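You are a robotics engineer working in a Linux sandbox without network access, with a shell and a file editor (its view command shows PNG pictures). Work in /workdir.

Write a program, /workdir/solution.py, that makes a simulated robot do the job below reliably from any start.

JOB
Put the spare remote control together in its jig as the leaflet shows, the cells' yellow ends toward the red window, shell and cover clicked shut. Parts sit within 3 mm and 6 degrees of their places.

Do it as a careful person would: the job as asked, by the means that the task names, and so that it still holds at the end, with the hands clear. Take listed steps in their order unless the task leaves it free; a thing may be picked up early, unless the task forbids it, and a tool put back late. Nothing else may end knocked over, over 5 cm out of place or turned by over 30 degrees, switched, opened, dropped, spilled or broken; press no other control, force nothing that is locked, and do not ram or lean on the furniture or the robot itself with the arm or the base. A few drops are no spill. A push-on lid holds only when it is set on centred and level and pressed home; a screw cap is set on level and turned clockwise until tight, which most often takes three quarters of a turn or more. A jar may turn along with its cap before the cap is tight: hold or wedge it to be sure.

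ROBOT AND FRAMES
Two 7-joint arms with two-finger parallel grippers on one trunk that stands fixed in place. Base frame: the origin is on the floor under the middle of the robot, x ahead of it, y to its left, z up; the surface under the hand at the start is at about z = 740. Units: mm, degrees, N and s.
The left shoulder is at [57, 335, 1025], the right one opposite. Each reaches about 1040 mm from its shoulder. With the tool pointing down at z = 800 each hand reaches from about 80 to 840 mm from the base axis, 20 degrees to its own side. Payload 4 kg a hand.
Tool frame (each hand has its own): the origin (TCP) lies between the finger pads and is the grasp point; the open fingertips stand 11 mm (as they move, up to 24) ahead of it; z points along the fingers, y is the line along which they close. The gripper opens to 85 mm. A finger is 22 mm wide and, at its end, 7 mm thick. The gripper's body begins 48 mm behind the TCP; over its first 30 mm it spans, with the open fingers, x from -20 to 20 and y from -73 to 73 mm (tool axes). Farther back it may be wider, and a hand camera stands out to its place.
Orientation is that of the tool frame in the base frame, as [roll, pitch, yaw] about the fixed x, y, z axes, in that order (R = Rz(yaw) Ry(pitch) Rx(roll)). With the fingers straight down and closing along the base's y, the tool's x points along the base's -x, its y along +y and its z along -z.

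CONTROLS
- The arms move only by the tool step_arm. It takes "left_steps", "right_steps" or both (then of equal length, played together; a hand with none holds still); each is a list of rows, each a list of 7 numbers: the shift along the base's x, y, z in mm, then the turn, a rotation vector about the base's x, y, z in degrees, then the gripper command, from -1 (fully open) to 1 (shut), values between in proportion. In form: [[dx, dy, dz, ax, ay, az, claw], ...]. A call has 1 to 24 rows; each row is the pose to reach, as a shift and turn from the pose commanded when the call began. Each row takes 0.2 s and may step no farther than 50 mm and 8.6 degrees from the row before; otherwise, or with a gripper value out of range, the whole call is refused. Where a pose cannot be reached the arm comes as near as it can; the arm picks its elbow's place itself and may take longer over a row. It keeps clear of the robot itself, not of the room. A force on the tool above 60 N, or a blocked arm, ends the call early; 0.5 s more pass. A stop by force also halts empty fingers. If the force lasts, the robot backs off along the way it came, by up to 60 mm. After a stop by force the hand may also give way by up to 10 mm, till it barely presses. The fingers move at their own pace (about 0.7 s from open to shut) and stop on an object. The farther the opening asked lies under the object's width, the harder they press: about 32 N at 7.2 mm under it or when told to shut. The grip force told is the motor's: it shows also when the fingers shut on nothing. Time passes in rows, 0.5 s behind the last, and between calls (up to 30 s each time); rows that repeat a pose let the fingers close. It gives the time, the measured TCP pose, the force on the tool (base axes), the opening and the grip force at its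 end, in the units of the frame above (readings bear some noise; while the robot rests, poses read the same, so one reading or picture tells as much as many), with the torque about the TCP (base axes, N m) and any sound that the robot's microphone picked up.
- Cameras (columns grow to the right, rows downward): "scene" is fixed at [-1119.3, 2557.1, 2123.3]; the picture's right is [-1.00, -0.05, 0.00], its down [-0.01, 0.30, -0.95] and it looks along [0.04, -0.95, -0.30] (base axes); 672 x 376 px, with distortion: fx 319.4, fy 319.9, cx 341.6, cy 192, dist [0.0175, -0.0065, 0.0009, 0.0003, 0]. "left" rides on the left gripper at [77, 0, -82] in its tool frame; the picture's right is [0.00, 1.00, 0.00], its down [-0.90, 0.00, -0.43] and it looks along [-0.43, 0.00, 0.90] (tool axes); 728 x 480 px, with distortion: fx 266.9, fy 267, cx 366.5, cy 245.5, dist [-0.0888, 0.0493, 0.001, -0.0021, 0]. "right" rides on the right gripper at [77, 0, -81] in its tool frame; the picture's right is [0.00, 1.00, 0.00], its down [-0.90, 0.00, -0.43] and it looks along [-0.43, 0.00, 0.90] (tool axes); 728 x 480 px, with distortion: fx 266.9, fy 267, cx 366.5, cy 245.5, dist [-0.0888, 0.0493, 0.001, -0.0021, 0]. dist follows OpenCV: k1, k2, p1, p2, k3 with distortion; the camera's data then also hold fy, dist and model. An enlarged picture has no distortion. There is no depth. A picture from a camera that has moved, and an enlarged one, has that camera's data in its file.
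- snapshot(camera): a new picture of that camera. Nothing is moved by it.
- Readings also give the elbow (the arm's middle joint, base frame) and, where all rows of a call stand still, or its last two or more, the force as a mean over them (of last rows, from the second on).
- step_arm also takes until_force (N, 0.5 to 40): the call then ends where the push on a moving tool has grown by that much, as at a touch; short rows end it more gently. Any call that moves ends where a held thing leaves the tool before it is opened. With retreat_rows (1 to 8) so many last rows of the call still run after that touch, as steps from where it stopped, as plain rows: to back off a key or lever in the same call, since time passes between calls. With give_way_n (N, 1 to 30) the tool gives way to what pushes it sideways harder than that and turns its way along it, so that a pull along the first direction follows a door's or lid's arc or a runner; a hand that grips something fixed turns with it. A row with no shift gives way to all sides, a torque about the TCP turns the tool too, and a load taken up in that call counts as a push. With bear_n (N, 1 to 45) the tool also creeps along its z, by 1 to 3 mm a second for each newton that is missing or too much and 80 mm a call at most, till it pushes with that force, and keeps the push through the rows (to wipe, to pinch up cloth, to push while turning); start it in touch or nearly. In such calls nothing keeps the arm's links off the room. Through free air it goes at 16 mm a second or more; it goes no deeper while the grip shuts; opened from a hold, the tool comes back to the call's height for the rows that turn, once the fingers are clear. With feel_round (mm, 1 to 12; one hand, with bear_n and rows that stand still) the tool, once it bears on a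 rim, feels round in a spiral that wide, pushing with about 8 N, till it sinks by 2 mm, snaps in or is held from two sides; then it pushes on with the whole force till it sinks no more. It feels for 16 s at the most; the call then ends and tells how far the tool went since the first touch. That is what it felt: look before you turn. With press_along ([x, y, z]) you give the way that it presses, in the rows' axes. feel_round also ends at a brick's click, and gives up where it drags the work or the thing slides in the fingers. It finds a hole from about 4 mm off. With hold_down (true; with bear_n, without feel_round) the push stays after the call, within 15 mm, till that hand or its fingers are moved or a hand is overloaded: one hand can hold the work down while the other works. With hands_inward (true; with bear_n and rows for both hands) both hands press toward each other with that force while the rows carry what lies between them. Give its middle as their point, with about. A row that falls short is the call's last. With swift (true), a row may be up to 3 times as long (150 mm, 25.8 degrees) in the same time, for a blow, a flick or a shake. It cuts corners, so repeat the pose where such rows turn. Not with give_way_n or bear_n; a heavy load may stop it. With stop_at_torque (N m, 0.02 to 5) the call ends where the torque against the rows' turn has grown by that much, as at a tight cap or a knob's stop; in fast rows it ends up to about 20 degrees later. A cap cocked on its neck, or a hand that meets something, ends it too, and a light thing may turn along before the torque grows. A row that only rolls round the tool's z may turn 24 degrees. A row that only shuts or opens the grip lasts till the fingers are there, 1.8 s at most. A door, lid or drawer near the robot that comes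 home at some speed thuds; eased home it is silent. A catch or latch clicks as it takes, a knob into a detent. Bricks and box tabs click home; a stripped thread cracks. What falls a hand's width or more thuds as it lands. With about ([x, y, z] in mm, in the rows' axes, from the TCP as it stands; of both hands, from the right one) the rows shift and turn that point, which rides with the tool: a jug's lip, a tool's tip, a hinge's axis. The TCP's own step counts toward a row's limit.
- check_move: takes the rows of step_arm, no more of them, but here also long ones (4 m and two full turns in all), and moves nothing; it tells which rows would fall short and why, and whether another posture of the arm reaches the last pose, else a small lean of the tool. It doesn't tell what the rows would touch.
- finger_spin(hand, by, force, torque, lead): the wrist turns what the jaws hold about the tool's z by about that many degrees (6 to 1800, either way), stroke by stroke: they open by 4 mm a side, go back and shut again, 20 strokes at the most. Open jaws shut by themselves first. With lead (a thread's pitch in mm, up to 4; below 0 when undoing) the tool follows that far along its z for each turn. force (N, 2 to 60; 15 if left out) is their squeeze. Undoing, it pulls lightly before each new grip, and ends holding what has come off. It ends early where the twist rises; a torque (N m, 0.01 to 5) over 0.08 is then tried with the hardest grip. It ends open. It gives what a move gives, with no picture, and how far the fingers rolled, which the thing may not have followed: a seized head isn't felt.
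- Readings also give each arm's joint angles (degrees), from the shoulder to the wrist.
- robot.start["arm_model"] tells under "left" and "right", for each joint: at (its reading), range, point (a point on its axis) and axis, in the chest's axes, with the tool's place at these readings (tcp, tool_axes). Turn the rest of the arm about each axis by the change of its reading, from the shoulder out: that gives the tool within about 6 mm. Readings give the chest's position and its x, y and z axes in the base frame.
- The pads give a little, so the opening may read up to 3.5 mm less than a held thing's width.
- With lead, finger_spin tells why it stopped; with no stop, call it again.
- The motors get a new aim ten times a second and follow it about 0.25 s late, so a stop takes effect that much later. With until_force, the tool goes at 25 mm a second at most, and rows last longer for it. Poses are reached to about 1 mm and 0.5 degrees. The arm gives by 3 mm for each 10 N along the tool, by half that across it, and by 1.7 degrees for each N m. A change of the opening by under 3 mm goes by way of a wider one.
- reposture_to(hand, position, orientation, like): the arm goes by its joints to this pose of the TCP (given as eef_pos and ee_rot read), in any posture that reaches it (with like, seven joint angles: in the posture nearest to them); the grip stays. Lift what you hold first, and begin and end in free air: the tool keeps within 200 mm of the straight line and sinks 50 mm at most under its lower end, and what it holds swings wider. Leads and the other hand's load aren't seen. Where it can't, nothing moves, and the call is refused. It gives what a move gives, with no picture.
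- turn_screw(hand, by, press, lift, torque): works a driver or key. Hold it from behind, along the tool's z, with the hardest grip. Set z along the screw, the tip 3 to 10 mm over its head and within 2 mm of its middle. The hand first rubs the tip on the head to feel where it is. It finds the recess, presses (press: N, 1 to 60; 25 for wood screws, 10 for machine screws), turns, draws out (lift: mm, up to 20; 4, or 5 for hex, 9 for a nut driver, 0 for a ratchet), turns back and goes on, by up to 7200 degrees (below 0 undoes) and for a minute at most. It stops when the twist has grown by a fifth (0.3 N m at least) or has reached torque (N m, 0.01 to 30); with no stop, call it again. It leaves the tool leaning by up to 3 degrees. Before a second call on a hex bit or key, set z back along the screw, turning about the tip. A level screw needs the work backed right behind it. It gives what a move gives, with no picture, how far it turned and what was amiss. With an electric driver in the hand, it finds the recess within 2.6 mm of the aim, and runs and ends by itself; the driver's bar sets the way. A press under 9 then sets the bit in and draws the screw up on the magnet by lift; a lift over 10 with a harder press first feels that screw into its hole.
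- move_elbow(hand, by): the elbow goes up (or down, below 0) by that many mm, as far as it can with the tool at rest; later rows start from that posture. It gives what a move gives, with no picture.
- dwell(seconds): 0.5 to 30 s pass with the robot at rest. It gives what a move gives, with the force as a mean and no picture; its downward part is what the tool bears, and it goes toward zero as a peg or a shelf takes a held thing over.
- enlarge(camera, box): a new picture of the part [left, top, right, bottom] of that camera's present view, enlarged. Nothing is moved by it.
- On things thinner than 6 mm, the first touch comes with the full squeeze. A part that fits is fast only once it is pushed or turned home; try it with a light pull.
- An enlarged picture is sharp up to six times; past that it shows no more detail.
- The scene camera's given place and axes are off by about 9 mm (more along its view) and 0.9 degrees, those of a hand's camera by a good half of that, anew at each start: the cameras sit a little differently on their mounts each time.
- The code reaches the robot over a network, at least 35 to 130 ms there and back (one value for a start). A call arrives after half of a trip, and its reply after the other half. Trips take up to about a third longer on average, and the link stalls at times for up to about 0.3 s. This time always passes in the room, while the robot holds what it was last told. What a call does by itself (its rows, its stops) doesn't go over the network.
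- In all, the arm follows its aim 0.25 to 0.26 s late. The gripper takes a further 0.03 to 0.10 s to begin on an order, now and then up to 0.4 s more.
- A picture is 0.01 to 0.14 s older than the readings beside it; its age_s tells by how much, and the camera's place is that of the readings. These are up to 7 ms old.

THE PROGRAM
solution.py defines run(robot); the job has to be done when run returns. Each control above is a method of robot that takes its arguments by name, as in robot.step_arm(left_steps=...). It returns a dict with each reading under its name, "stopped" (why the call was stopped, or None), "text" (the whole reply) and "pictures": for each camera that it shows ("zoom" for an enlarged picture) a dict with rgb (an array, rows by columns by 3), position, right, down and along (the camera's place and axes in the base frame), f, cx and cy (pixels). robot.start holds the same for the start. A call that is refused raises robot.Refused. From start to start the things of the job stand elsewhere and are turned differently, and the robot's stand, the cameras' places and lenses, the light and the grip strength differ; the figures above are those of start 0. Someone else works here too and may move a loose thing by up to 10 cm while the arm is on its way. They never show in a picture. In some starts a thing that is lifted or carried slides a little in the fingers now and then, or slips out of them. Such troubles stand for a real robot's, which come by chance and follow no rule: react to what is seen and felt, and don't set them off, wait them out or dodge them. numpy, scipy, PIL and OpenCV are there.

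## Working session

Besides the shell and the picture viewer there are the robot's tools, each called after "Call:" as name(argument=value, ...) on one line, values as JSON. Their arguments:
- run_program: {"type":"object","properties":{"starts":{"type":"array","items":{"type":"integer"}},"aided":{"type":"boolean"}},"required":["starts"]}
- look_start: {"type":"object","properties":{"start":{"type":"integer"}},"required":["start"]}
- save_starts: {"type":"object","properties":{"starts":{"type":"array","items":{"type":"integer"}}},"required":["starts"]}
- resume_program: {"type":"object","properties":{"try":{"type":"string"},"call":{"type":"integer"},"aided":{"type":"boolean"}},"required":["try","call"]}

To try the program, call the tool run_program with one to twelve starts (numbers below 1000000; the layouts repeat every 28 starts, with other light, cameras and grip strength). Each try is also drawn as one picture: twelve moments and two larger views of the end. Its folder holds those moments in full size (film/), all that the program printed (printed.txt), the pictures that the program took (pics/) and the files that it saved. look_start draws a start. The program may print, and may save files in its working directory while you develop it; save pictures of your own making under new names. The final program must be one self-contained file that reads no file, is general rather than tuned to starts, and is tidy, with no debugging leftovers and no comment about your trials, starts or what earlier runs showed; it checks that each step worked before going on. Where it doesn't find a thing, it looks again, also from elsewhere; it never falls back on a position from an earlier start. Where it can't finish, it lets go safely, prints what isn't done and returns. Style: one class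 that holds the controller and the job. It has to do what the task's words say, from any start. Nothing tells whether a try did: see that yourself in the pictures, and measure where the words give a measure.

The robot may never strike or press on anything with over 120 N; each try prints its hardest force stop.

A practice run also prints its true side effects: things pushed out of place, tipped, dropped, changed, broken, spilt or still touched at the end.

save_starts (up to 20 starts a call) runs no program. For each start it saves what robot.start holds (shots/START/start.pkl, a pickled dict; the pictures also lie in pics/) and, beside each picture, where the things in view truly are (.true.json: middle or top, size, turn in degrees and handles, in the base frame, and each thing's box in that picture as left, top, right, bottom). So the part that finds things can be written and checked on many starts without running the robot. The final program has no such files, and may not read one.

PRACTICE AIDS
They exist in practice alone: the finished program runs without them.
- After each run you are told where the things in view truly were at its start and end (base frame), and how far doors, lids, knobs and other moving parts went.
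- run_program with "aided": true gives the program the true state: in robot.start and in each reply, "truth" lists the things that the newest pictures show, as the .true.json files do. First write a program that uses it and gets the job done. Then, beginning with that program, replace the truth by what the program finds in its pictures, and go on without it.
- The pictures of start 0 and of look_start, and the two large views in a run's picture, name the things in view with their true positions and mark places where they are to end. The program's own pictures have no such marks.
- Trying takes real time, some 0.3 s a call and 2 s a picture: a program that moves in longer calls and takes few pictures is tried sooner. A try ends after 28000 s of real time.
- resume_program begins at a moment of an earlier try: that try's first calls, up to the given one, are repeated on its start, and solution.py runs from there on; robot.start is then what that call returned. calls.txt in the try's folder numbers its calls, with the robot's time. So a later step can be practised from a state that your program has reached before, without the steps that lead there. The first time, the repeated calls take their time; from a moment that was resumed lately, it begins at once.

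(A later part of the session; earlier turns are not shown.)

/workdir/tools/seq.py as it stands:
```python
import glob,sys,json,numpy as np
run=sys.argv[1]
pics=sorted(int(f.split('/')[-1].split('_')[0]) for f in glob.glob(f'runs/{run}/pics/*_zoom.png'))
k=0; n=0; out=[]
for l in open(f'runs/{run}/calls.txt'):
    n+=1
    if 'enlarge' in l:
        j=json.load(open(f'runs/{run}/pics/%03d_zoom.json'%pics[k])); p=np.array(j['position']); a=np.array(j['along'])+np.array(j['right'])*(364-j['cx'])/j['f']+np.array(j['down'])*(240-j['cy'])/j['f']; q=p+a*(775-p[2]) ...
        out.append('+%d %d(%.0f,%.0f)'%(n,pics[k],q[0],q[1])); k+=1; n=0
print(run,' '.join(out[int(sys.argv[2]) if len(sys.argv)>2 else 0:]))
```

View /workdir/tmp/a.png

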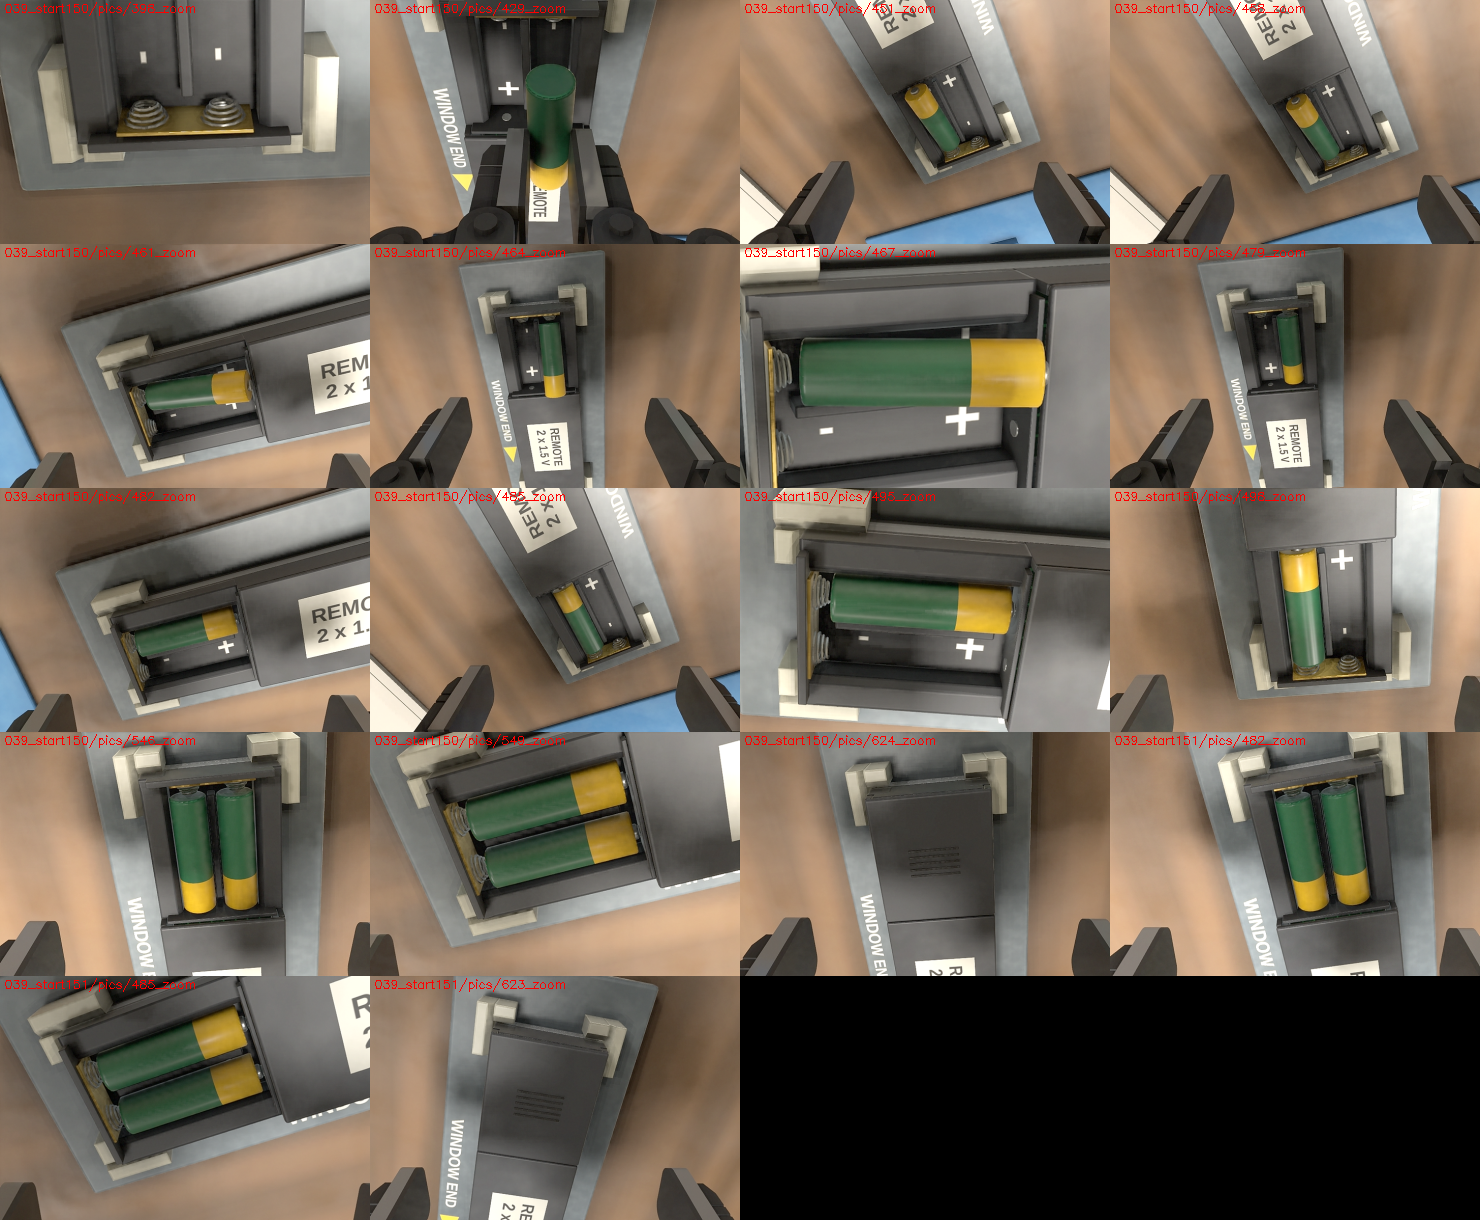

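```bash
cd /workdir; python3 - <<'E'
import glob,re,collections
n=collections.Counter(); 
for f in sorted(glob.glob('runs/0[23]*/notes.txt')):
    for l in open(f):
        m=re.match(r'(\d+) held (.*?) \[(.*?)\] (\S+) \[(.*?)\] (\S+)',l)
        if m:
            a=list(map(float,m[3].split())); b=list(map(float,m[5].split())); qa,qb=float(m[4]),float(m[6])
            if qb>max(.65,qa+.1) and abs(b[2]-a[2])>1.2 and 'spring' not in m[2]: print(f[5:17],l.strip()[:130])
        if 'SETBACK' in l and ('slipped' in l or 'left the tool' in l): n[l.split('SETBACK ')[1].split(' it ')[0].split(' stopped')[0]]+=1
print(n)
E
grep -h "slipped\|left the tool" runs/03[169]*/printed.txt | sort | uniq -c
```

```text
020_start32/ 384 held first cell [1.7 0.3 0.0 0.0 -1.3 0.0] 0.75 [0.7 0.3 1.3 0.0 -0.5 -0.0] 0.97 14.0
020_start32/ 388 held first cell [1.5 0.1 0.0 -0.0 -0.7 0.0] 0.73 [-0.2 0.3 2.4 0.0 0.4 0.2] 0.98 14.0
020_start32/ 430 held second cell [-0.7 -0.3 0.0 -0.0 0.7 0.0] 0.67 [0.4 -0.2 1.4 -0.0 -0.2 0.1] 0.79 13.6
020_start33/ 208 held window [-0.4 0.1 0.0 -0.0 -0.0 -0.1] 0.63 [0.3 -0.0 -6.1 0.1 0.3 0.5] 0.79 4.7
020_start34/ 251 held board [-0.2 0.3 0.0 -0.0 -1.2 -0.3] 0.75 [-0.3 0.1 -2.7 -0.0 -0.2 -0.1] 0.86 12.0
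020_start34/ 283 held board [-0.0 0.0 -0.0 0.0 -2.0 -0.0] 0.86 [0.1 -0.0 -2.3 0.0 0.7 -0.1] 0.98 12.0
025_start38/ 259 held back shell [-0.3 0.7 -0.3 2.6 1.4 0.3] 0.73 [0.5 0.1 -1.8 1.8 1.1 0.2] 0.91 2.6
025_start40/ 321 held back shell [-0.1 0.1 -0.0 -1.4 -0.1 0.8] 0.49 [1.2 -0.3 -3.1 -1.2 2.2 0.5] 0.86 2.4
025_start40/ 589 held cover [-0.1 -0.4 -0.0 0.1 -2.0 -0.0] 0.65 [-0.9 -0.3 -1.5 0.7 -1.0 0.5] 0.87 51.8
025_start40/ 592 held cover [0.8 -0.1 -0.0 0.2 -0.4 0.3] 0.57 [-0.1 -0.5 -1.3 1.0 0.3 0.7] 0.90 51.8
025_start42/ 763 held first cell [1.2 -0.4 0.0 -0.0 1.2 0.2] 0.58 [0.5 -0.2 -3.0 0.1 9.6 0.9] 0.83 13.7
025_start42/ 766 held first cell [1.4 -0.4 0.0 -0.0 1.0 0.1] 0.56 [-1.0 -0.3 -1.4 0.1 9.8 1.4] 0.96 13.7
025_start42/ 865 held first cell [-1.0 -0.2 -0.0 0.0 2.0 0.1] 0.61 [2.9 -0.3 -4.8 -0.0 -0.2 -0.0] 0.82 13.8
025_start42/ 970 held first cell [-0.3 -0.2 -0.0 -0.0 2.5 0.0] 0.62 [1.0 -0.3 -1.4 -0.0 3.0 -0.2] 0.79 13.7
028_start44/ 326 held back shell [-0.1 -0.4 -0.1 -4.9 -0.0 0.3] 0.54 [0.3 1.5 -5.1 3.0 2.0 0.7] 0.84 2.6
028_start44/ 330 held back shell [-0.1 0.0 -0.0 -4.8 0.0 0.9] 0.45 [0.3 1.6 -8.3 2.2 4.1 0.9] 0.89 2.8
028_start44/ 835 held cover [-0.1 -0.3 0.0 0.1 4.3 0.1] 0.79 [0.6 -0.7 1.4 0.4 3.0 -0.0] 0.93 51.8
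030_start47/ 284 held back shell [-0.7 -0.0 -0.0 -0.0 3.3 0.1] 0.20 [3.3 -0.2 -10.7 -0.1 -13.0 0.1] 0.94 52.0
030_start47/ 286 held back shell [-5.3 -0.2 -0.1 0.0 -2.2 0.1] 0.22 [4.3 -0.3 -11.1 -0.2 -12.4 -0.0] 0.90 52.0
030_start48/ 151 held board [-1.1 0.2 -0.0 0.0 -4.2 0.0] 0.71 [-0.7 0.3 -5.3 0.1 0.4 0.1] 0.92 12.0
030_start49/ 193 held window [-0.2 -0.0 0.0 1.0 -0.0 0.0] 0.75 [-0.5 -0.9 -1.9 -1.6 -0.0 0.5] 0.91 5.0
030_start49/ 443 held first cell [1.0 0.2 0.0 0.0 1.5 -0.2] 0.82 [2.8 -0.0 -1.6 0.0 0.4 -0.1] 0.93 13.3
030_start50/ 398 held cover [-0.1 -0.1 -0.0 -2.2 -0.0 -0.6] 0.58 [0.1 0.1 -1.6 -3.2 0.0 0.0] 0.99 60.3
030_start67/ 183 held window [-0.2 0.4 0.0 -0.8 0.0 -0.0] 0.62 [-0.2 0.0 1.4 0.2 0.2 -0.2] 0.77 4.7
030_start67/ 185 held window [-0.2 -0.4 -0.0 0.4 -0.0 -0.0] 0.63 [-0.2 -0.1 1.5 0.1 0.2 -0.1] 0.85 4.7
030_start67/ 305 held first cell [-0.4 0.5 -0.0 -0.0 0.1 -0.3] 0.73 [-0.3 1.3 -2.0 0.0 0.2 -0.6] 0.91 50.1
030_start67/ 339 held first cell [0.2 0.7 0.0 0.0 0.3 -0.0] 0.74 [1.4 0.9 -1.4 0.0 -0.7 -0.3] 0.86 13.6
030_start70/ 83 held front shell [-0.3 0.1 0.3 0.0 0.6 -0.3] 0.67 [-0.3 0.2 1.6 -0.3 0.3 -0.3] 0.90 51.8
030_start70/ 260 held back shell [1.0 -0.2 0.1 0.1 0.7 -0.3] 0.64 [0.1 0.1 2.0 -0.2 -0.3 0.3] 0.84 51.9
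030_start70/ 264 held back shell [1.7 0.1 0.1 -0.1 1.5 -0.3] 0.72 [0.4 0.3 2.2 -0.1 0.4 0.0] 0.89 51.9
038_start32/ 82 held back shell [-0.9 -1.8 -0.3 0.0 0.6 -0.9] 0.39 [0.0 1.3 -2.1 0.8 1.4 0.1] 0.67 2.5
038_start32/ 108 held back shell [-0.6 -0.1 -0.1 -0.1 -0.3 0.1] 0.83 [1.5 0.0 -1.6 -0.1 -0.4 -0.1] 0.96 52.1
Counter({'keypad': 15, 'front shell': 9, 'window': 9, 'spring': 9, 'board': 6, 'back shell': 6, 'first cell': 5, 'second cell': 5, 'cover': 2})
      1 Setback with the back shell: it slipped from the fingers
      1 Setback with the board: it slipped from the fingers
      4 Setback with the cover: it slipped from the fingers
      2 Setback with the second cell: it slipped from the fingers
      2 Setback with the spring: it slipped from the fingers
      1 Setback with the spring: stopped in row 3 (left hand): the held thing left the tool; the commanded pose is now the measured one
```

```bash
cd /workdir; python3 tools/seq.py 039_start149 55; python3 tools/seq.py 039_start152 70
```

```text
039_start149 +3 257(816,-301) +7 264(806,-306) +4 268(586,17) +18 287(588,20) +14 302(589,34) +4 306(583,-2) +3 310(694,-93) +4 314(715,-90) +3 317(701,-68) +3 320(703,-97) +7 328(698,-74) +5 333(688,-66) +4 337(705,-51) +3 341(719,-103) +2 343(667,12) +3 346(683,18) +3 349(668,29) +1 350(668,29) +3 354(683,19) +3 357(667,10) +2 359(667,5) +3 362(681,5) +3 365(674,16) +2 367(693,-78) +3 371(711,-80) +3 374(707,-94) +3 377(695,-66) +6 384(707,-89) +5 389(668,-103) +4 393(696,-66) +3 396(713,-59) +4 400(655,-251) +4 405(658,-242) +3 408(653,-243) +1 409(654,-244) +3 412(658,-241) +3 415(654,-251) +2 417(654,-248) +3 420(657,-238) +3 424(654,-241) +2 426(693,-73) +3 429(710,-82) +3 432(701,-93) +2 434(713,-89) +2 436(726,-73) +3 439(707,-62) +3 443(726,-69) +6 449(708,-80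) +2 451(466,6) +7 458(451,12) +2 460(469,10) +3 463(475,-6) +6 470(468,18) +9 479(463,6) +4 484(475,-0) +7 492(456,2) +3 495(462,2) +3 498(464,-2) +2 500(460,-7) +7 507(460,22) +3 510(613,87) +11 521(585,4) +3 525(562,-27) +3 528(587,91) +4 532(574,92) +4 536(575,78) +3 539(680,29) +3 542(688,22) +3 545(679,16) +3 549(671,22) +6 555(699,27) +4 559(588,95) +15 574(581,-23) +4 578(573,-5) +3 581(595,52) +3 585(580,52) +4 589(647,-262) +3 592(660,-251) +3 595(639,-242) +3 598(659,-253) +9 607(633,-254) +4 611(578,31) +15 627(555,50) +3 630(590,59) +3 633(573,54) +4 637(574,65) +4 641(574,56) +3 644(577,46) +5 649(590,31) +4 653(583,-2) +2 656(573,56) +4 660(579,59) +3 663(624,-385) +3 666(644,-384) +3 669(644,-412) +3 672(638,-387) +9 681(638,-409) +4 685(586,38) +12 698(580,0) +3 701(571,35) +3 704(581,59) +3 707(576,62)
039_start152 +3 304(683,11) +4 308(601,-105) +6 314(607,-111) +3 318(692,115) +13 331(703,128) +3 334(672,93) +3 338(296,30) +3 341(292,15) +3 344(280,22) +2 346(279,16) +3 349(306,28) +3 352(257,52) +4 357(649,555) +2 359(650,346) +2 361(649,136) +4 365(651,-385) +2 367(650,-285) +2 369(648,-107) +2 371(623,35) +2 373(518,-216) +3 377(538,-208) +3 380(524,-190) +2 382(638,-77) +3 385(649,-89) +3 388(635,-102) +4 392(629,-91) +10 403(639,-98) +3 406(644,-89) +3 409(642,-78) +3 413(663,-89) +8 421(639,-89) +2 423(492,65) +8 431(476,54) +3 434(486,58) +3 437(478,68) +2 439(428,112) +3 443(437,111) +3 446(428,108) +3 449(444,123) +6 455(430,119) +3 458(500,55) +7 466(484,62) +3 469(482,59) +3 472(480,60) +3 475(487,68) +6 481(490,43) +3 485(650,175) +9 494(671,92) +3 497(688,78) +2 499(676,194) +3 502(673,174) +3 505(689,179) +4 510(528,-155) +3 513(550,-145) +3 516(533,-126) +2 518(557,-113) +3 521(556,-160) +3 524(530,-163) +2 526(517,-212) +3 529(536,-204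) +3 532(522,-184) +5 538(513,-188) +6 544(540,-190) +4 548(700,122) +15 563(670,125) +3 567(679,94) +3 570(690,152) +3 573(680,156) +3 576(681,-298) +3 579(691,-319) +3 582(674,-323) +3 585(688,-332) +6 591(676,-306) +3 594(483,49) +10 605(470,66) +3 608(475,47) +3 611(486,62) +3 614(479,51) +6 620(464,71) +4 625(682,125) +12 637(670,125) +3 640(679,94) +3 643(673,152) +3 646(663,155) +3 649(502,-292) +3 652(525,-268) +3 655(498,-254) +3 659(521,-259) +6 665(506,-273) +3 668(493,64) +9 677(459,64) +3 680(482,42) +3 683(496,71) +3 686(495,61) +6 692(475,47) +4 697(693,131) +28 725(669,124) +3 728(679,94) +3 731(680,154) +3 734(674,161)
```

Call:
run_program(starts=[154,155,156,157,158,159,160])

```text
start 154: the program ran to its end; ended at 1057 s after 468 calls; force stops 0; side effects: none; picture: runs/040_start154/film.png
truly, at the start (base frame, mm): front shell middle [560.0, 302.0, 757.0], turned -107.0 degrees; rubber keypad middle [632.0, 263.0, 757.0], turned -107.0 degrees; green circuit board middle [781.0, 301.0, 756.0], turned 167.0 degrees; red window middle [596.0, -371.0, 755.0], turned -89.0 degrees; spring contact middle [762.0, -96.0, 747.0], turned 146.0 degrees; back shell middle [612.0, -600.0, 750.0], turned 173.0 degrees; battery cell middle [775.0, -345.0, 752.0], turned -85.0 degrees; battery cell middle [468.0, -272.0, 747.0], turned -112.0 degrees; battery cover middle [770.0, -202.0, 746.0], turned -36.0 degrees; keypad mat middle [637.0, 278.0, 746.0], turned -107.0 degrees; remote jig middle [630.0, -50.0, 755.0], turned -90.0 degrees; battery mat middle [670.0, -334.0, 753.0], turned -89.0 degrees
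truly, at the end (base frame, mm): front shell middle [630.0, -51.0, 760.0], turned -90.0 degrees; rubber keypad middle [630.0, -67.0, 757.0], turned -91.0 degrees; green circuit board middle [630.0, -46.0, 767.0], turned -91.0 degrees; red window middle [630.0, -135.0, 769.0], turned -90.0 degrees; spring contact middle [630.0, 33.0, 772.0], turned -90.0 degrees; back shell middle [630.0, -51.0, 773.0], turned -90.0 degrees; battery cell middle [639.0, 6.0, 773.0], turned -90.0 degrees; battery cell middle [621.0, 6.0, 773.0], turned -91.0 degrees; battery cover middle [630.0, 9.0, 779.0], turned 91.0 degrees; keypad mat middle [637.0, 278.0, 746.0], turned -107.0 degrees; battery mat middle [670.0, -334.0, 753.0], turned -89.0 degrees
Setback with the spring: it does not sit right
Setback with the cover: the cover is not where it was
The remote control is assembled.

start 155: the program ran to its end; ended at 1105 s after 514 calls; force stops 0; side effects: none; picture: runs/040_start155/film.png
truly, at the start (base frame, mm): front shell middle [640.0, 330.0, 757.0], turned -90.0 degrees; rubber keypad middle [720.0, 314.0, 757.0], turned -90.0 degrees; green circuit board middle [556.0, 214.0, 747.0], turned -84.0 degrees; red window middle [638.0, -274.0, 755.0], turned -88.0 degrees; spring contact middle [525.0, -296.0, 747.0], turned 1.0 degrees; back shell middle [760.0, -166.0, 759.0], turned 143.0 degrees; battery cell middle [611.0, -482.0, 747.0], turned 130.0 degrees; battery cell middle [584.0, -67.0, 747.0], turned -33.0 degrees; battery cover middle [745.0, -382.0, 746.0], turned 54.0 degrees; battery mat middle [711.0, -236.0, 753.0], turned -88.0 degrees; remote jig middle [680.0, 50.0, 755.0], turned -90.0 degrees
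truly, at the end (base frame, mm): front shell middle [680.0, 49.0, 760.0], turned -90.0 degrees; rubber keypad middle [680.0, 34.0, 757.0], turned -90.0 degrees; green circuit board middle [681.0, 54.0, 767.0], turned -90.0 degrees; red window middle [680.0, -35.0, 769.0], turned -90.0 degrees; spring contact middle [681.0, 134.0, 772.0], turned -90.0 degrees; back shell middle [680.0, 49.0, 773.0], turned -90.0 degrees; battery cell middle [689.0, 106.0, 773.0], turned -90.0 degrees; battery cell middle [672.0, 106.0, 773.0], turned -90.0 degrees; battery cover middle [680.0, 109.0, 779.0], turned 89.0 degrees; keypad mat middle [720.0, 330.0, 746.0], turned -90.0 degrees
The remote control is assembled.

start 156: the program ran to its end; ended at 1054 s after 491 calls; force stops 0; side effects: none; picture: runs/040_start156/film.png
truly, at the start (base frame, mm): front shell middle [527.0, 437.0, 757.0], turned -99.0 degrees; rubber keypad middle [604.0, 409.0, 757.0], turned -99.0 degrees; green circuit board middle [737.0, 456.0, 752.0], turned 67.0 degrees; red window middle [545.0, -215.0, 755.0], turned -90.0 degrees; spring contact middle [709.0, -20.0, 747.0], turned 153.0 degrees; back shell middle [700.0, -180.0, 759.0], turned -90.0 degrees; battery cell middle [477.0, -337.0, 747.0], turned 84.0 degrees; battery cell middle [569.0, -128.0, 752.0], turned -78.0 degrees; battery cover middle [771.0, -209.0, 746.0], turned 0.0 degrees; keypad mat middle [606.0, 425.0, 746.0], turned -99.0 degrees; remote jig middle [580.0, 100.0, 755.0], turned -90.0 degrees; battery mat middle [620.0, -180.0, 753.0], turned -90.0 degrees; remote leaflet middle [875.0, 100.0, 873.0], turned -90.0 degrees
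truly, at the end (base frame, mm): front shell middle [581.0, 99.0, 760.0], turned -90.0 degrees; rubber keypad middle [581.0, 84.0, 757.0], turned -90.0 degrees; green circuit board middle [580.0, 103.0, 767.0], turned -90.0 degrees; red window middle [581.0, 15.0, 769.0], turned -90.0 degrees; spring contact middle [580.0, 183.0, 772.0], turned -90.0 degrees; back shell middle [581.0, 99.0, 773.0], turned -90.0 degrees; battery cell middle [572.0, 155.0, 773.0], turned -90.0 degrees; battery cell middle [589.0, 155.0, 773.0], turned -90.0 degrees; battery cover middle [581.0, 159.0, 779.0], turned 90.0 degrees; keypad mat middle [606.0, 425.0, 746.0], turned -99.0 degrees; battery mat middle [620.0, -180.0, 753.0], turned -90.0 degrees
The remote control is assembled.

start 157: the program ran to its end; ended at 984 s after 481 calls; force stops 0; side effects: none; picture: runs/040_start157/film.png
truly, at the start (base frame, mm): front shell middle [540.0, 392.0, 757.0], turned -81.0 degrees; rubber keypad middle [621.0, 389.0, 757.0], turned -81.0 degrees; green circuit board middle [769.0, 456.0, 750.0], turned 119.0 degrees; red window middle [545.0, -215.0, 755.0], turned -90.0 degrees; spring contact middle [543.0, -304.0, 751.0], turned 21.0 degrees; back shell middle [663.0, -142.0, 758.0], turned 171.0 degrees; battery cell middle [463.0, -139.0, 747.0], turned -132.0 degrees; battery cell middle [700.0, 128.0, 747.0], turned -74.0 degrees; battery cover middle [733.0, -17.0, 744.0], turned -75.0 degrees; keypad mat middle [619.0, 404.0, 746.0], turned -81.0 degrees; remote jig middle [580.0, 100.0, 755.0], turned -90.0 degrees; battery mat middle [620.0, -180.0, 753.0], turned -90.0 degrees
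truly, at the end (base frame, mm): front shell middle [581.0, 99.0, 760.0], turned -90.0 degrees; rubber keypad middle [581.0, 84.0, 757.0], turned -90.0 degrees; green circuit board middle [582.0, 103.0, 767.0], turned -90.0 degrees; red window middle [580.0, 15.0, 769.0], turned -90.0 degrees; spring contact middle [580.0, 184.0, 772.0], turned -90.0 degrees; back shell middle [581.0, 99.0, 773.0], turned -90.0 degrees; battery cell middle [572.0, 156.0, 773.0], turned -90.0 degrees; battery cell middle [589.0, 156.0, 773.0], turned -89.0 degrees; battery cover middle [580.0, 159.0, 779.0], turned -90.0 degrees; keypad mat middle [619.0, 404.0, 746.0], turned -81.0 degrees; battery mat middle [620.0, -180.0, 753.0], turned -90.0 degrees
The remote control is assembled.

start 158: the program ran to its end; ended at 955 s after 458 calls; force stops 0; side effects: none; picture: runs/040_start158/film.png
truly, at the start (base frame, mm): front shell middle [590.0, 280.0, 757.0], turned -90.0 degrees; rubber keypad middle [670.0, 264.0, 757.0], turned -90.0 degrees; green circuit board middle [812.0, 329.0, 751.0], turned -41.0 degrees; red window middle [610.0, -350.0, 755.0], turned -88.0 degrees; spring contact middle [590.0, -378.0, 752.0], turned 79.0 degrees; back shell middle [753.0, 57.0, 750.0], turned -76.0 degrees; battery cell middle [691.0, -224.0, 752.0], turned 132.0 degrees; battery cell middle [654.0, -302.0, 752.0], turned 13.0 degrees; battery cover middle [459.0, -307.0, 744.0], turned -173.0 degrees; remote jig middle [630.0, 0.0, 755.0], turned -90.0 degrees; keypad mat middle [670.0, 280.0, 746.0], turned -90.0 degrees; battery mat middle [684.0, -313.0, 753.0], turned -88.0 degrees; remote leaflet middle [925.0, 0.0, 873.0], turned -90.0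 degrees
truly, at the end (base frame, mm): front shell middle [630.0, 0.0, 760.0], turned -90.0 degrees; rubber keypad middle [630.0, -15.0, 757.0], turned -90.0 degrees; green circuit board middle [630.0, 4.0, 767.0], turned -90.0 degrees; red window middle [630.0, -85.0, 769.0], turned -90.0 degrees; spring contact middle [630.0, 84.0, 772.0], turned -90.0 degrees; back shell middle [630.0, 0.0, 773.0], turned -90.0 degrees; battery cell middle [639.0, 56.0, 773.0], turned -90.0 degrees; battery cell middle [622.0, 56.0, 773.0], turned -90.0 degrees; battery cover middle [631.0, 59.0, 779.0], turned -90.0 degrees; keypad mat middle [670.0, 280.0, 746.0], turned -90.0 degrees; battery mat middle [684.0, -313.0, 753.0], turned -88.0 degrees
The remote control is assembled.

start 159: the program ran to its end; ended at 1199 s after 523 calls; force stops 0; side effects: none; picture: runs/040_start159/film.png
truly, at the start (base frame, mm): front shell middle [619.0, 366.0, 757.0], turned -98.0 degrees; rubber keypad middle [696.0, 339.0, 757.0], turned -98.0 degrees; green circuit board middle [763.0, 365.0, 759.0], turned 80.0 degrees; red window middle [645.0, -265.0, 755.0], turned -90.0 degrees; spring contact middle [673.0, -383.0, 747.0], turned -16.0 degrees; back shell middle [752.0, -177.0, 759.0], turned -23.0 degrees; battery cell middle [575.0, -331.0, 749.0], turned -161.0 degrees; battery cell middle [546.0, -200.0, 747.0], turned -142.0 degrees; battery cover middle [818.0, -3.0, 744.0], turned 95.0 degrees; remote jig middle [680.0, 50.0, 755.0], turned -90.0 degrees; keypad mat middle [699.0, 355.0, 746.0], turned -98.0 degrees; battery mat middle [720.0, -230.0, 753.0], turned -90.0 degrees
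truly, at the end (base frame, mm): front shell middle [680.0, 49.0, 760.0], turned -90.0 degrees; rubber keypad middle [680.0, 34.0, 757.0], turned -90.0 degrees; green circuit board middle [681.0, 53.0, 767.0], turned -90.0 degrees; red window middle [681.0, -35.0, 769.0], turned -90.0 degrees; spring contact middle [679.0, 134.0, 772.0], turned -90.0 degrees; back shell middle [680.0, 49.0, 773.0], turned -90.0 degrees; battery cell middle [671.0, 106.0, 773.0], turned -90.0 degrees; battery cell middle [689.0, 106.0, 773.0], turned -90.0 degrees; battery cover middle [680.0, 109.0, 779.0], turned 90.0 degrees; keypad mat middle [699.0, 355.0, 746.0], turned -98.0 degrees
The remote control is assembled.

start 160: the program ran to its end; ended at 1145 s after 533 calls; force stops 0; side effects: none; picture: runs/040_start160/film.png
truly, at the start (base frame, mm): front shell middle [625.0, 218.0, 757.0], turned -86.0 degrees; rubber keypad middle [706.0, 207.0, 757.0], turned -86.0 degrees; green circuit board middle [840.0, 310.0, 751.0], turned 179.0 degrees; red window middle [645.0, -365.0, 755.0], turned -90.0 degrees; spring contact middle [498.0, -289.0, 747.0], turned 37.0 degrees; back shell middle [805.0, -38.0, 750.0], turned -91.0 degrees; battery cell middle [623.0, -430.0, 752.0], turned -31.0 degrees; battery cell middle [632.0, -193.0, 747.0], turned -176.0 degrees; battery cover middle [721.0, -231.0, 751.0], turned 138.0 degrees; remote jig middle [680.0, -50.0, 755.0], turned -90.0 degrees; keypad mat middle [705.0, 223.0, 746.0], turned -86.0 degrees; battery mat middle [720.0, -330.0, 753.0], turned -90.0 degrees
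truly, at the end (base frame, mm): front shell middle [680.0, -51.0, 760.0], turned -90.0 degrees; rubber keypad middle [680.0, -66.0, 757.0], turned -90.0 degrees; green circuit board middle [681.0, -46.0, 767.0], turned -90.0 degrees; red window middle [680.0, -135.0, 769.0], turned -90.0 degrees; spring contact middle [679.0, 34.0, 772.0], turned -89.0 degrees; back shell middle [680.0, -51.0, 773.0], turned -90.0 degrees; battery cell middle [689.0, 6.0, 773.0], turned -90.0 degrees; battery cell middle [671.0, 6.0, 773.0], turned -90.0 degrees; battery cover middle [680.0, 9.0, 779.0], turned 90.0 degrees; battery mat middle [720.0, -330.0, 753.0], turned -90.0 degrees
Setback with the front shell: it slipped from the fingers
The remote control is assembled.
```

```bash
cd /workdir; sed -n 1,190p solution.py; grep -nE "#dev|note\(|keep\(|truth|pickle|open\(|start [0-9]|TODO|debug" solution.py; grep -n "#" solution.py | grep -v "# ---" | cut -c1-170
```

```text
"""Puts the spare remote control together in its jig.

Poses are 4 x 4 matrices, lengths are mm and angles are degrees. Each thing has its own frame:
x runs toward the window end, z is up, and the origin lies in the middle of its underside
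(for a cell, on its axis). Things are found by colour and then measured by fitting their edges.
"""
import re
from contextlib import suppress
from itertools import product
from types import SimpleNamespace

import cv2
import numpy as np
from numpy.linalg import inv, norm
from scipy.optimize import least_squares
from scipy.spatial.transform import Rotation


def frame(at=(0, 0, 0), yaw=0.0, pitch=0.0, roll=0.0):
    pose = np.eye(4)
    pose[:3, :3] = Rotation.from_euler("xyz", (roll, pitch, yaw), degrees=True).as_matrix()
    pose[:3, 3] = at
    return pose


def twist(step):
    """The pose that a shift and a rotation vector (six numbers) lead to."""
    pose = np.eye(4)
    pose[:3, :3] = cv2.Rodrigues(np.radians(np.asarray(step[3:], float)))[0]
    pose[:3, 3] = step[:3]
    return pose


def twists(steps):
    """The same for a whole array of steps."""
    poses = np.tile(np.eye(4), steps.shape[:-1] + (1, 1))
    poses[..., :3, :3].flat = Rotation.from_rotvec(steps[..., 3:].reshape(-1, 3), degrees=True).as_matrix()
    poses[..., :3, 3] = steps[..., :3]
    return poses


def untwist(pose):
    return np.r_[pose[:3, 3], Rotation.from_matrix(pose[:3, :3]).as_rotvec(degrees=True)]


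def apply(pose, points):
    return np.asarray(points, float) @ pose[:3, :3].T + pose[:3, 3]


def placed(poses, points):
    """The points as each of these poses places them."""
    return points @ poses[:, :3, :3].transpose(0, 2, 1) + poses[:, None, :3, 3]


def batches(poses):
    return np.split(poses, range(2000, len(poses), 2000))


def distinct(model, poses, apart, count):
    """The first so many poses of a thing that lie this far apart."""
    ends, chosen = placed(poses, model.corners[[0, -1]]), []
    for index, end in enumerate(ends):
        if len(chosen) < count and (abs(ends[chosen] - end).max((1, 2)) > apart).all():
            chosen.append(index)
    return poses[chosen]


def raised(pose, height):
    return frame((0, 0, height)) @ pose


def heading(vector):
    return np.degrees(np.arctan2(vector[1], vector[0]))


def angle_about(axis, first, second):
    return np.degrees(np.arctan2(axis @ np.cross(first, second), first @ second))


def tilt_of(pose):
    return np.degrees(np.arccos(np.clip(pose[2, 2], -1, 1)))


def loop(*corners):
    return list(zip(corners, corners[1:] + corners[:1]))


def flat(x0, x1, y0, y1, z):
    return loop((x0, y0, z), (x1, y0, z), (x1, y1, z), (x0, y1, z))


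def cage(x0, x1, y0, y1, z0, z1):
    posts = [((x, y, z0), (x, y, z1)) for x in (x0, x1) for y in (y0, y1)]
    return flat(x0, x1, y0, y1, z0) + flat(x0, x1, y0, y1, z1) + posts


def ring(x, y, z, radius):
    outer = radius / np.cos(np.pi / 10)
    return loop(*[(x + outer * np.cos(a), y + outer * np.sin(a), z) for a in np.arange(10) * np.pi / 5])


def both_sides(lines, axis=1):
    """These lines and their mirror images across one axis."""
    flip = np.where(np.arange(3) == axis, -1, 1)
    return lines + [(flip * a, flip * b) for a, b in lines]


def both_boxes(boxes, axis=1):
    mirrored = np.array(boxes, float)
    mirrored[:, 2 * axis:2 * axis + 2] = -mirrored[:, 2 * axis:2 * axis + 2][:, ::-1]
    return list(boxes) + mirrored.tolist()


def corners_of(boxes):
    return np.array([[(x, y, z) for x in box[:2] for y in box[2:4] for z in box[4:]] for box in boxes])


def spread(x0, x1, y0, y1, z0, z1=None, step=7.0):
    """Points that fill a box, or a level rectangle."""
    spans = ((x0, x1), (y0, y1), (z0, z0 if z1 is None else z1))
    axes = [np.linspace(low, high, int(np.ceil((high - low) / step)) + 1) for low, high in spans]
    return np.stack(np.meshgrid(*axes), -1).reshape(-1, 3)


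def along(lines, step):
    """Points along these lines, and the lines' directions there."""
    points, ways = [], []
    for a, b in np.array(lines, float):
        count = max(1, int(norm(b - a) / step))
        points.append(a + (np.arange(count)[:, None] + 0.5) / count * (b - a))
        ways.append(np.tile((b - a) / norm(b - a), (count, 1)))
    return np.vstack(points), np.vstack(ways)


def outline(colour, x0, x1, y0, y1, z, weight=1.0):
    """Patches that tell of a rectangle in this colour with other colours round it."""
    step = (x1 - x0 + y1 - y0) / 12
    inner, outer = [np.vstack([along(flat(x0 - by, x1 + by, y0 - by, y1 + by, z), step)[0] for by in margins])
                    for margins in ((-1, -min(5, 0.4 * (x1 - x0))), (1.5, 5))]
    return [(colour, weight, inner), (colour, -weight, outer)]


def crossed(boxes, points, eye, margin=0.0, beyond=False):
    """Whether a box lies between each point and the eye, or also beyond the point."""
    rays = (eye - points)[:, None]
    rays = np.where(abs(rays) < 1e-9, 1e-9, rays)
    first = (boxes[:, 0::2] - margin - points[:, None]) / rays
    second = (boxes[:, 1::2] + margin - points[:, None]) / rays
    enter, leave = np.minimum(first, second).max(2), np.maximum(first, second).min(2)
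    return ((enter < leave) & (enter < 1) & ((leave > 0) | beyond)).any(1)


def shape(boxes, lines, patches, **more):
    """A thing's model: solid boxes (x0, x1, y0, y1, z0, z1), visible edges and coloured patches.

    A patch is a colour, a weight and points. The first one is what the search begins with.
    Given a tint, the edges are sought in that colour alone, as they would be mistaken for their shadows.
    """
    boxes = np.array(boxes, float)
    points, ways = along(lines, 2.5)
    low, high = boxes[:, 0::2].min(0), boxes[:, 1::2].max(0)
    more = dict(lines=lines, turns=(0, 180), round=False, level=False, base=3.0, stance=np.eye(4), tint=None,
                bulk=np.vstack([spread(*box) for box in boxes])) | more
    return SimpleNamespace(boxes=boxes, points=points, ways=ways, low=low, high=high, middle=(low + high) / 2,
                           size=norm(high - low), corners=corners_of([np.c_[low, high].ravel()])[0],
                           hull=along(cage(*np.c_[low, high].ravel()), 6)[0],
                           patches=[(colour, weight, np.array(at, float)) for colour, weight, at in patches], **more)


def fallen(model, pitch, *patches):
    """The model of a thing that has fallen over. Its stance is the pose of the thing's own frame in it."""
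    corners = apply(frame(pitch=pitch), model.corners)
    stance = frame(-np.r_[corners.mean(0)[:2], corners[:, 2].min()], pitch=pitch)
    boxes = [np.c_[points.min(0), points.max(0)].ravel() for points in apply(stance, corners_of(model.boxes))]
    patches = (outline(model.patches[0][0], *boxes[0][:4], boxes[0][5])
               + [(colour, weight, apply(stance, points)) for colour, weight, points in patches])
    return shape(boxes, apply(stance, model.lines), patches, turns=(0,), stance=stance, tint=model.tint,
                 bulk=apply(stance, model.bulk))


def mat(rests, covered_rests=()):
    lines = flat(-120, 120, -125, 125, 5) + [line for rest in rests for line in flat(*rest[:4], rest[5])]
    return shape([(-120, 120, -125, 125, 0, 5), *rests, *covered_rests], lines,
                 outline("blue", -120, 120, -125, 125, 5), turns=(0, 90, 180, 270), level=True, base=0.0)


HANDS = ("left", "right")
UP = np.array([0.0, 0.0, 1.0])
DOWN = frame(pitch=180)     # the tool pointing down, with its camera on the -x side
TABLE_HEIGHT = 740.0        # roughly; it is measured by touch
189:DOWN = frame(pitch=180)     # the tool pointing down, with its camera on the -x side
190:TABLE_HEIGHT = 740.0        # roughly; it is measured by touch
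191:MOUNT_DOUBT = np.array([5, 5, 12, 0.6, 0.6, 0.6])    # how far a camera may be off its given place
192:PATIENCE = 24               # the effort spent on one part at most: a move counts 1, a failed one 3
193:NUDGES = ([(0, 0), (1, 0), (-1, 0)], [(0, 0), (0, 1), (0, -1), (1.8, 0), (-1.8, 0)])    # tried when a part meets a rim
195:# Each colour's range of log(R / B) and of log(R * B / G^2).
295:# In the order in which they are sought: what is found is blanked out for those that follow.
344:# In the order of the leaflet.
379:        self.aim = {hand: self.tool(hand) for hand in HANDS}    # the poses last commanded
395:        self.active = "right"    # the hand at work; the other one is parked
396:        self.bench = np.inf, -np.inf    # the span of y that the bench is known to cover; a wall may follow
397:        self.things = {}     # where each thing was last measured
399:        self.places = {name: part.seat for name, part in PARTS.items()}    # in the frames of their hosts
401:        self.suspect = None    # a fitted part that may have been upset, or may be in the way of the next
402:        self.misses = 0        # failed grips in a row
404:        self.clicks = 0      # snaps heard, less those heard to come undone
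654:            elif name == "brass":    # it mirrors the ground, and only adds its own tint
657:            elif name == "steel":    # greyer than the ground, or brighter if that is grey too
1082:        if name in SMALL and -3.5 < hover < 8:    # these are too small to show their lean well
1290:        if hold.rise:    # a high grip is taken as deep as the fingers get
1516:        if PARTS[name].shove[0]:    # a shove may shift the whole remote in the jig
1552:        with suppress(Setback):    # a slip may be reported late
```

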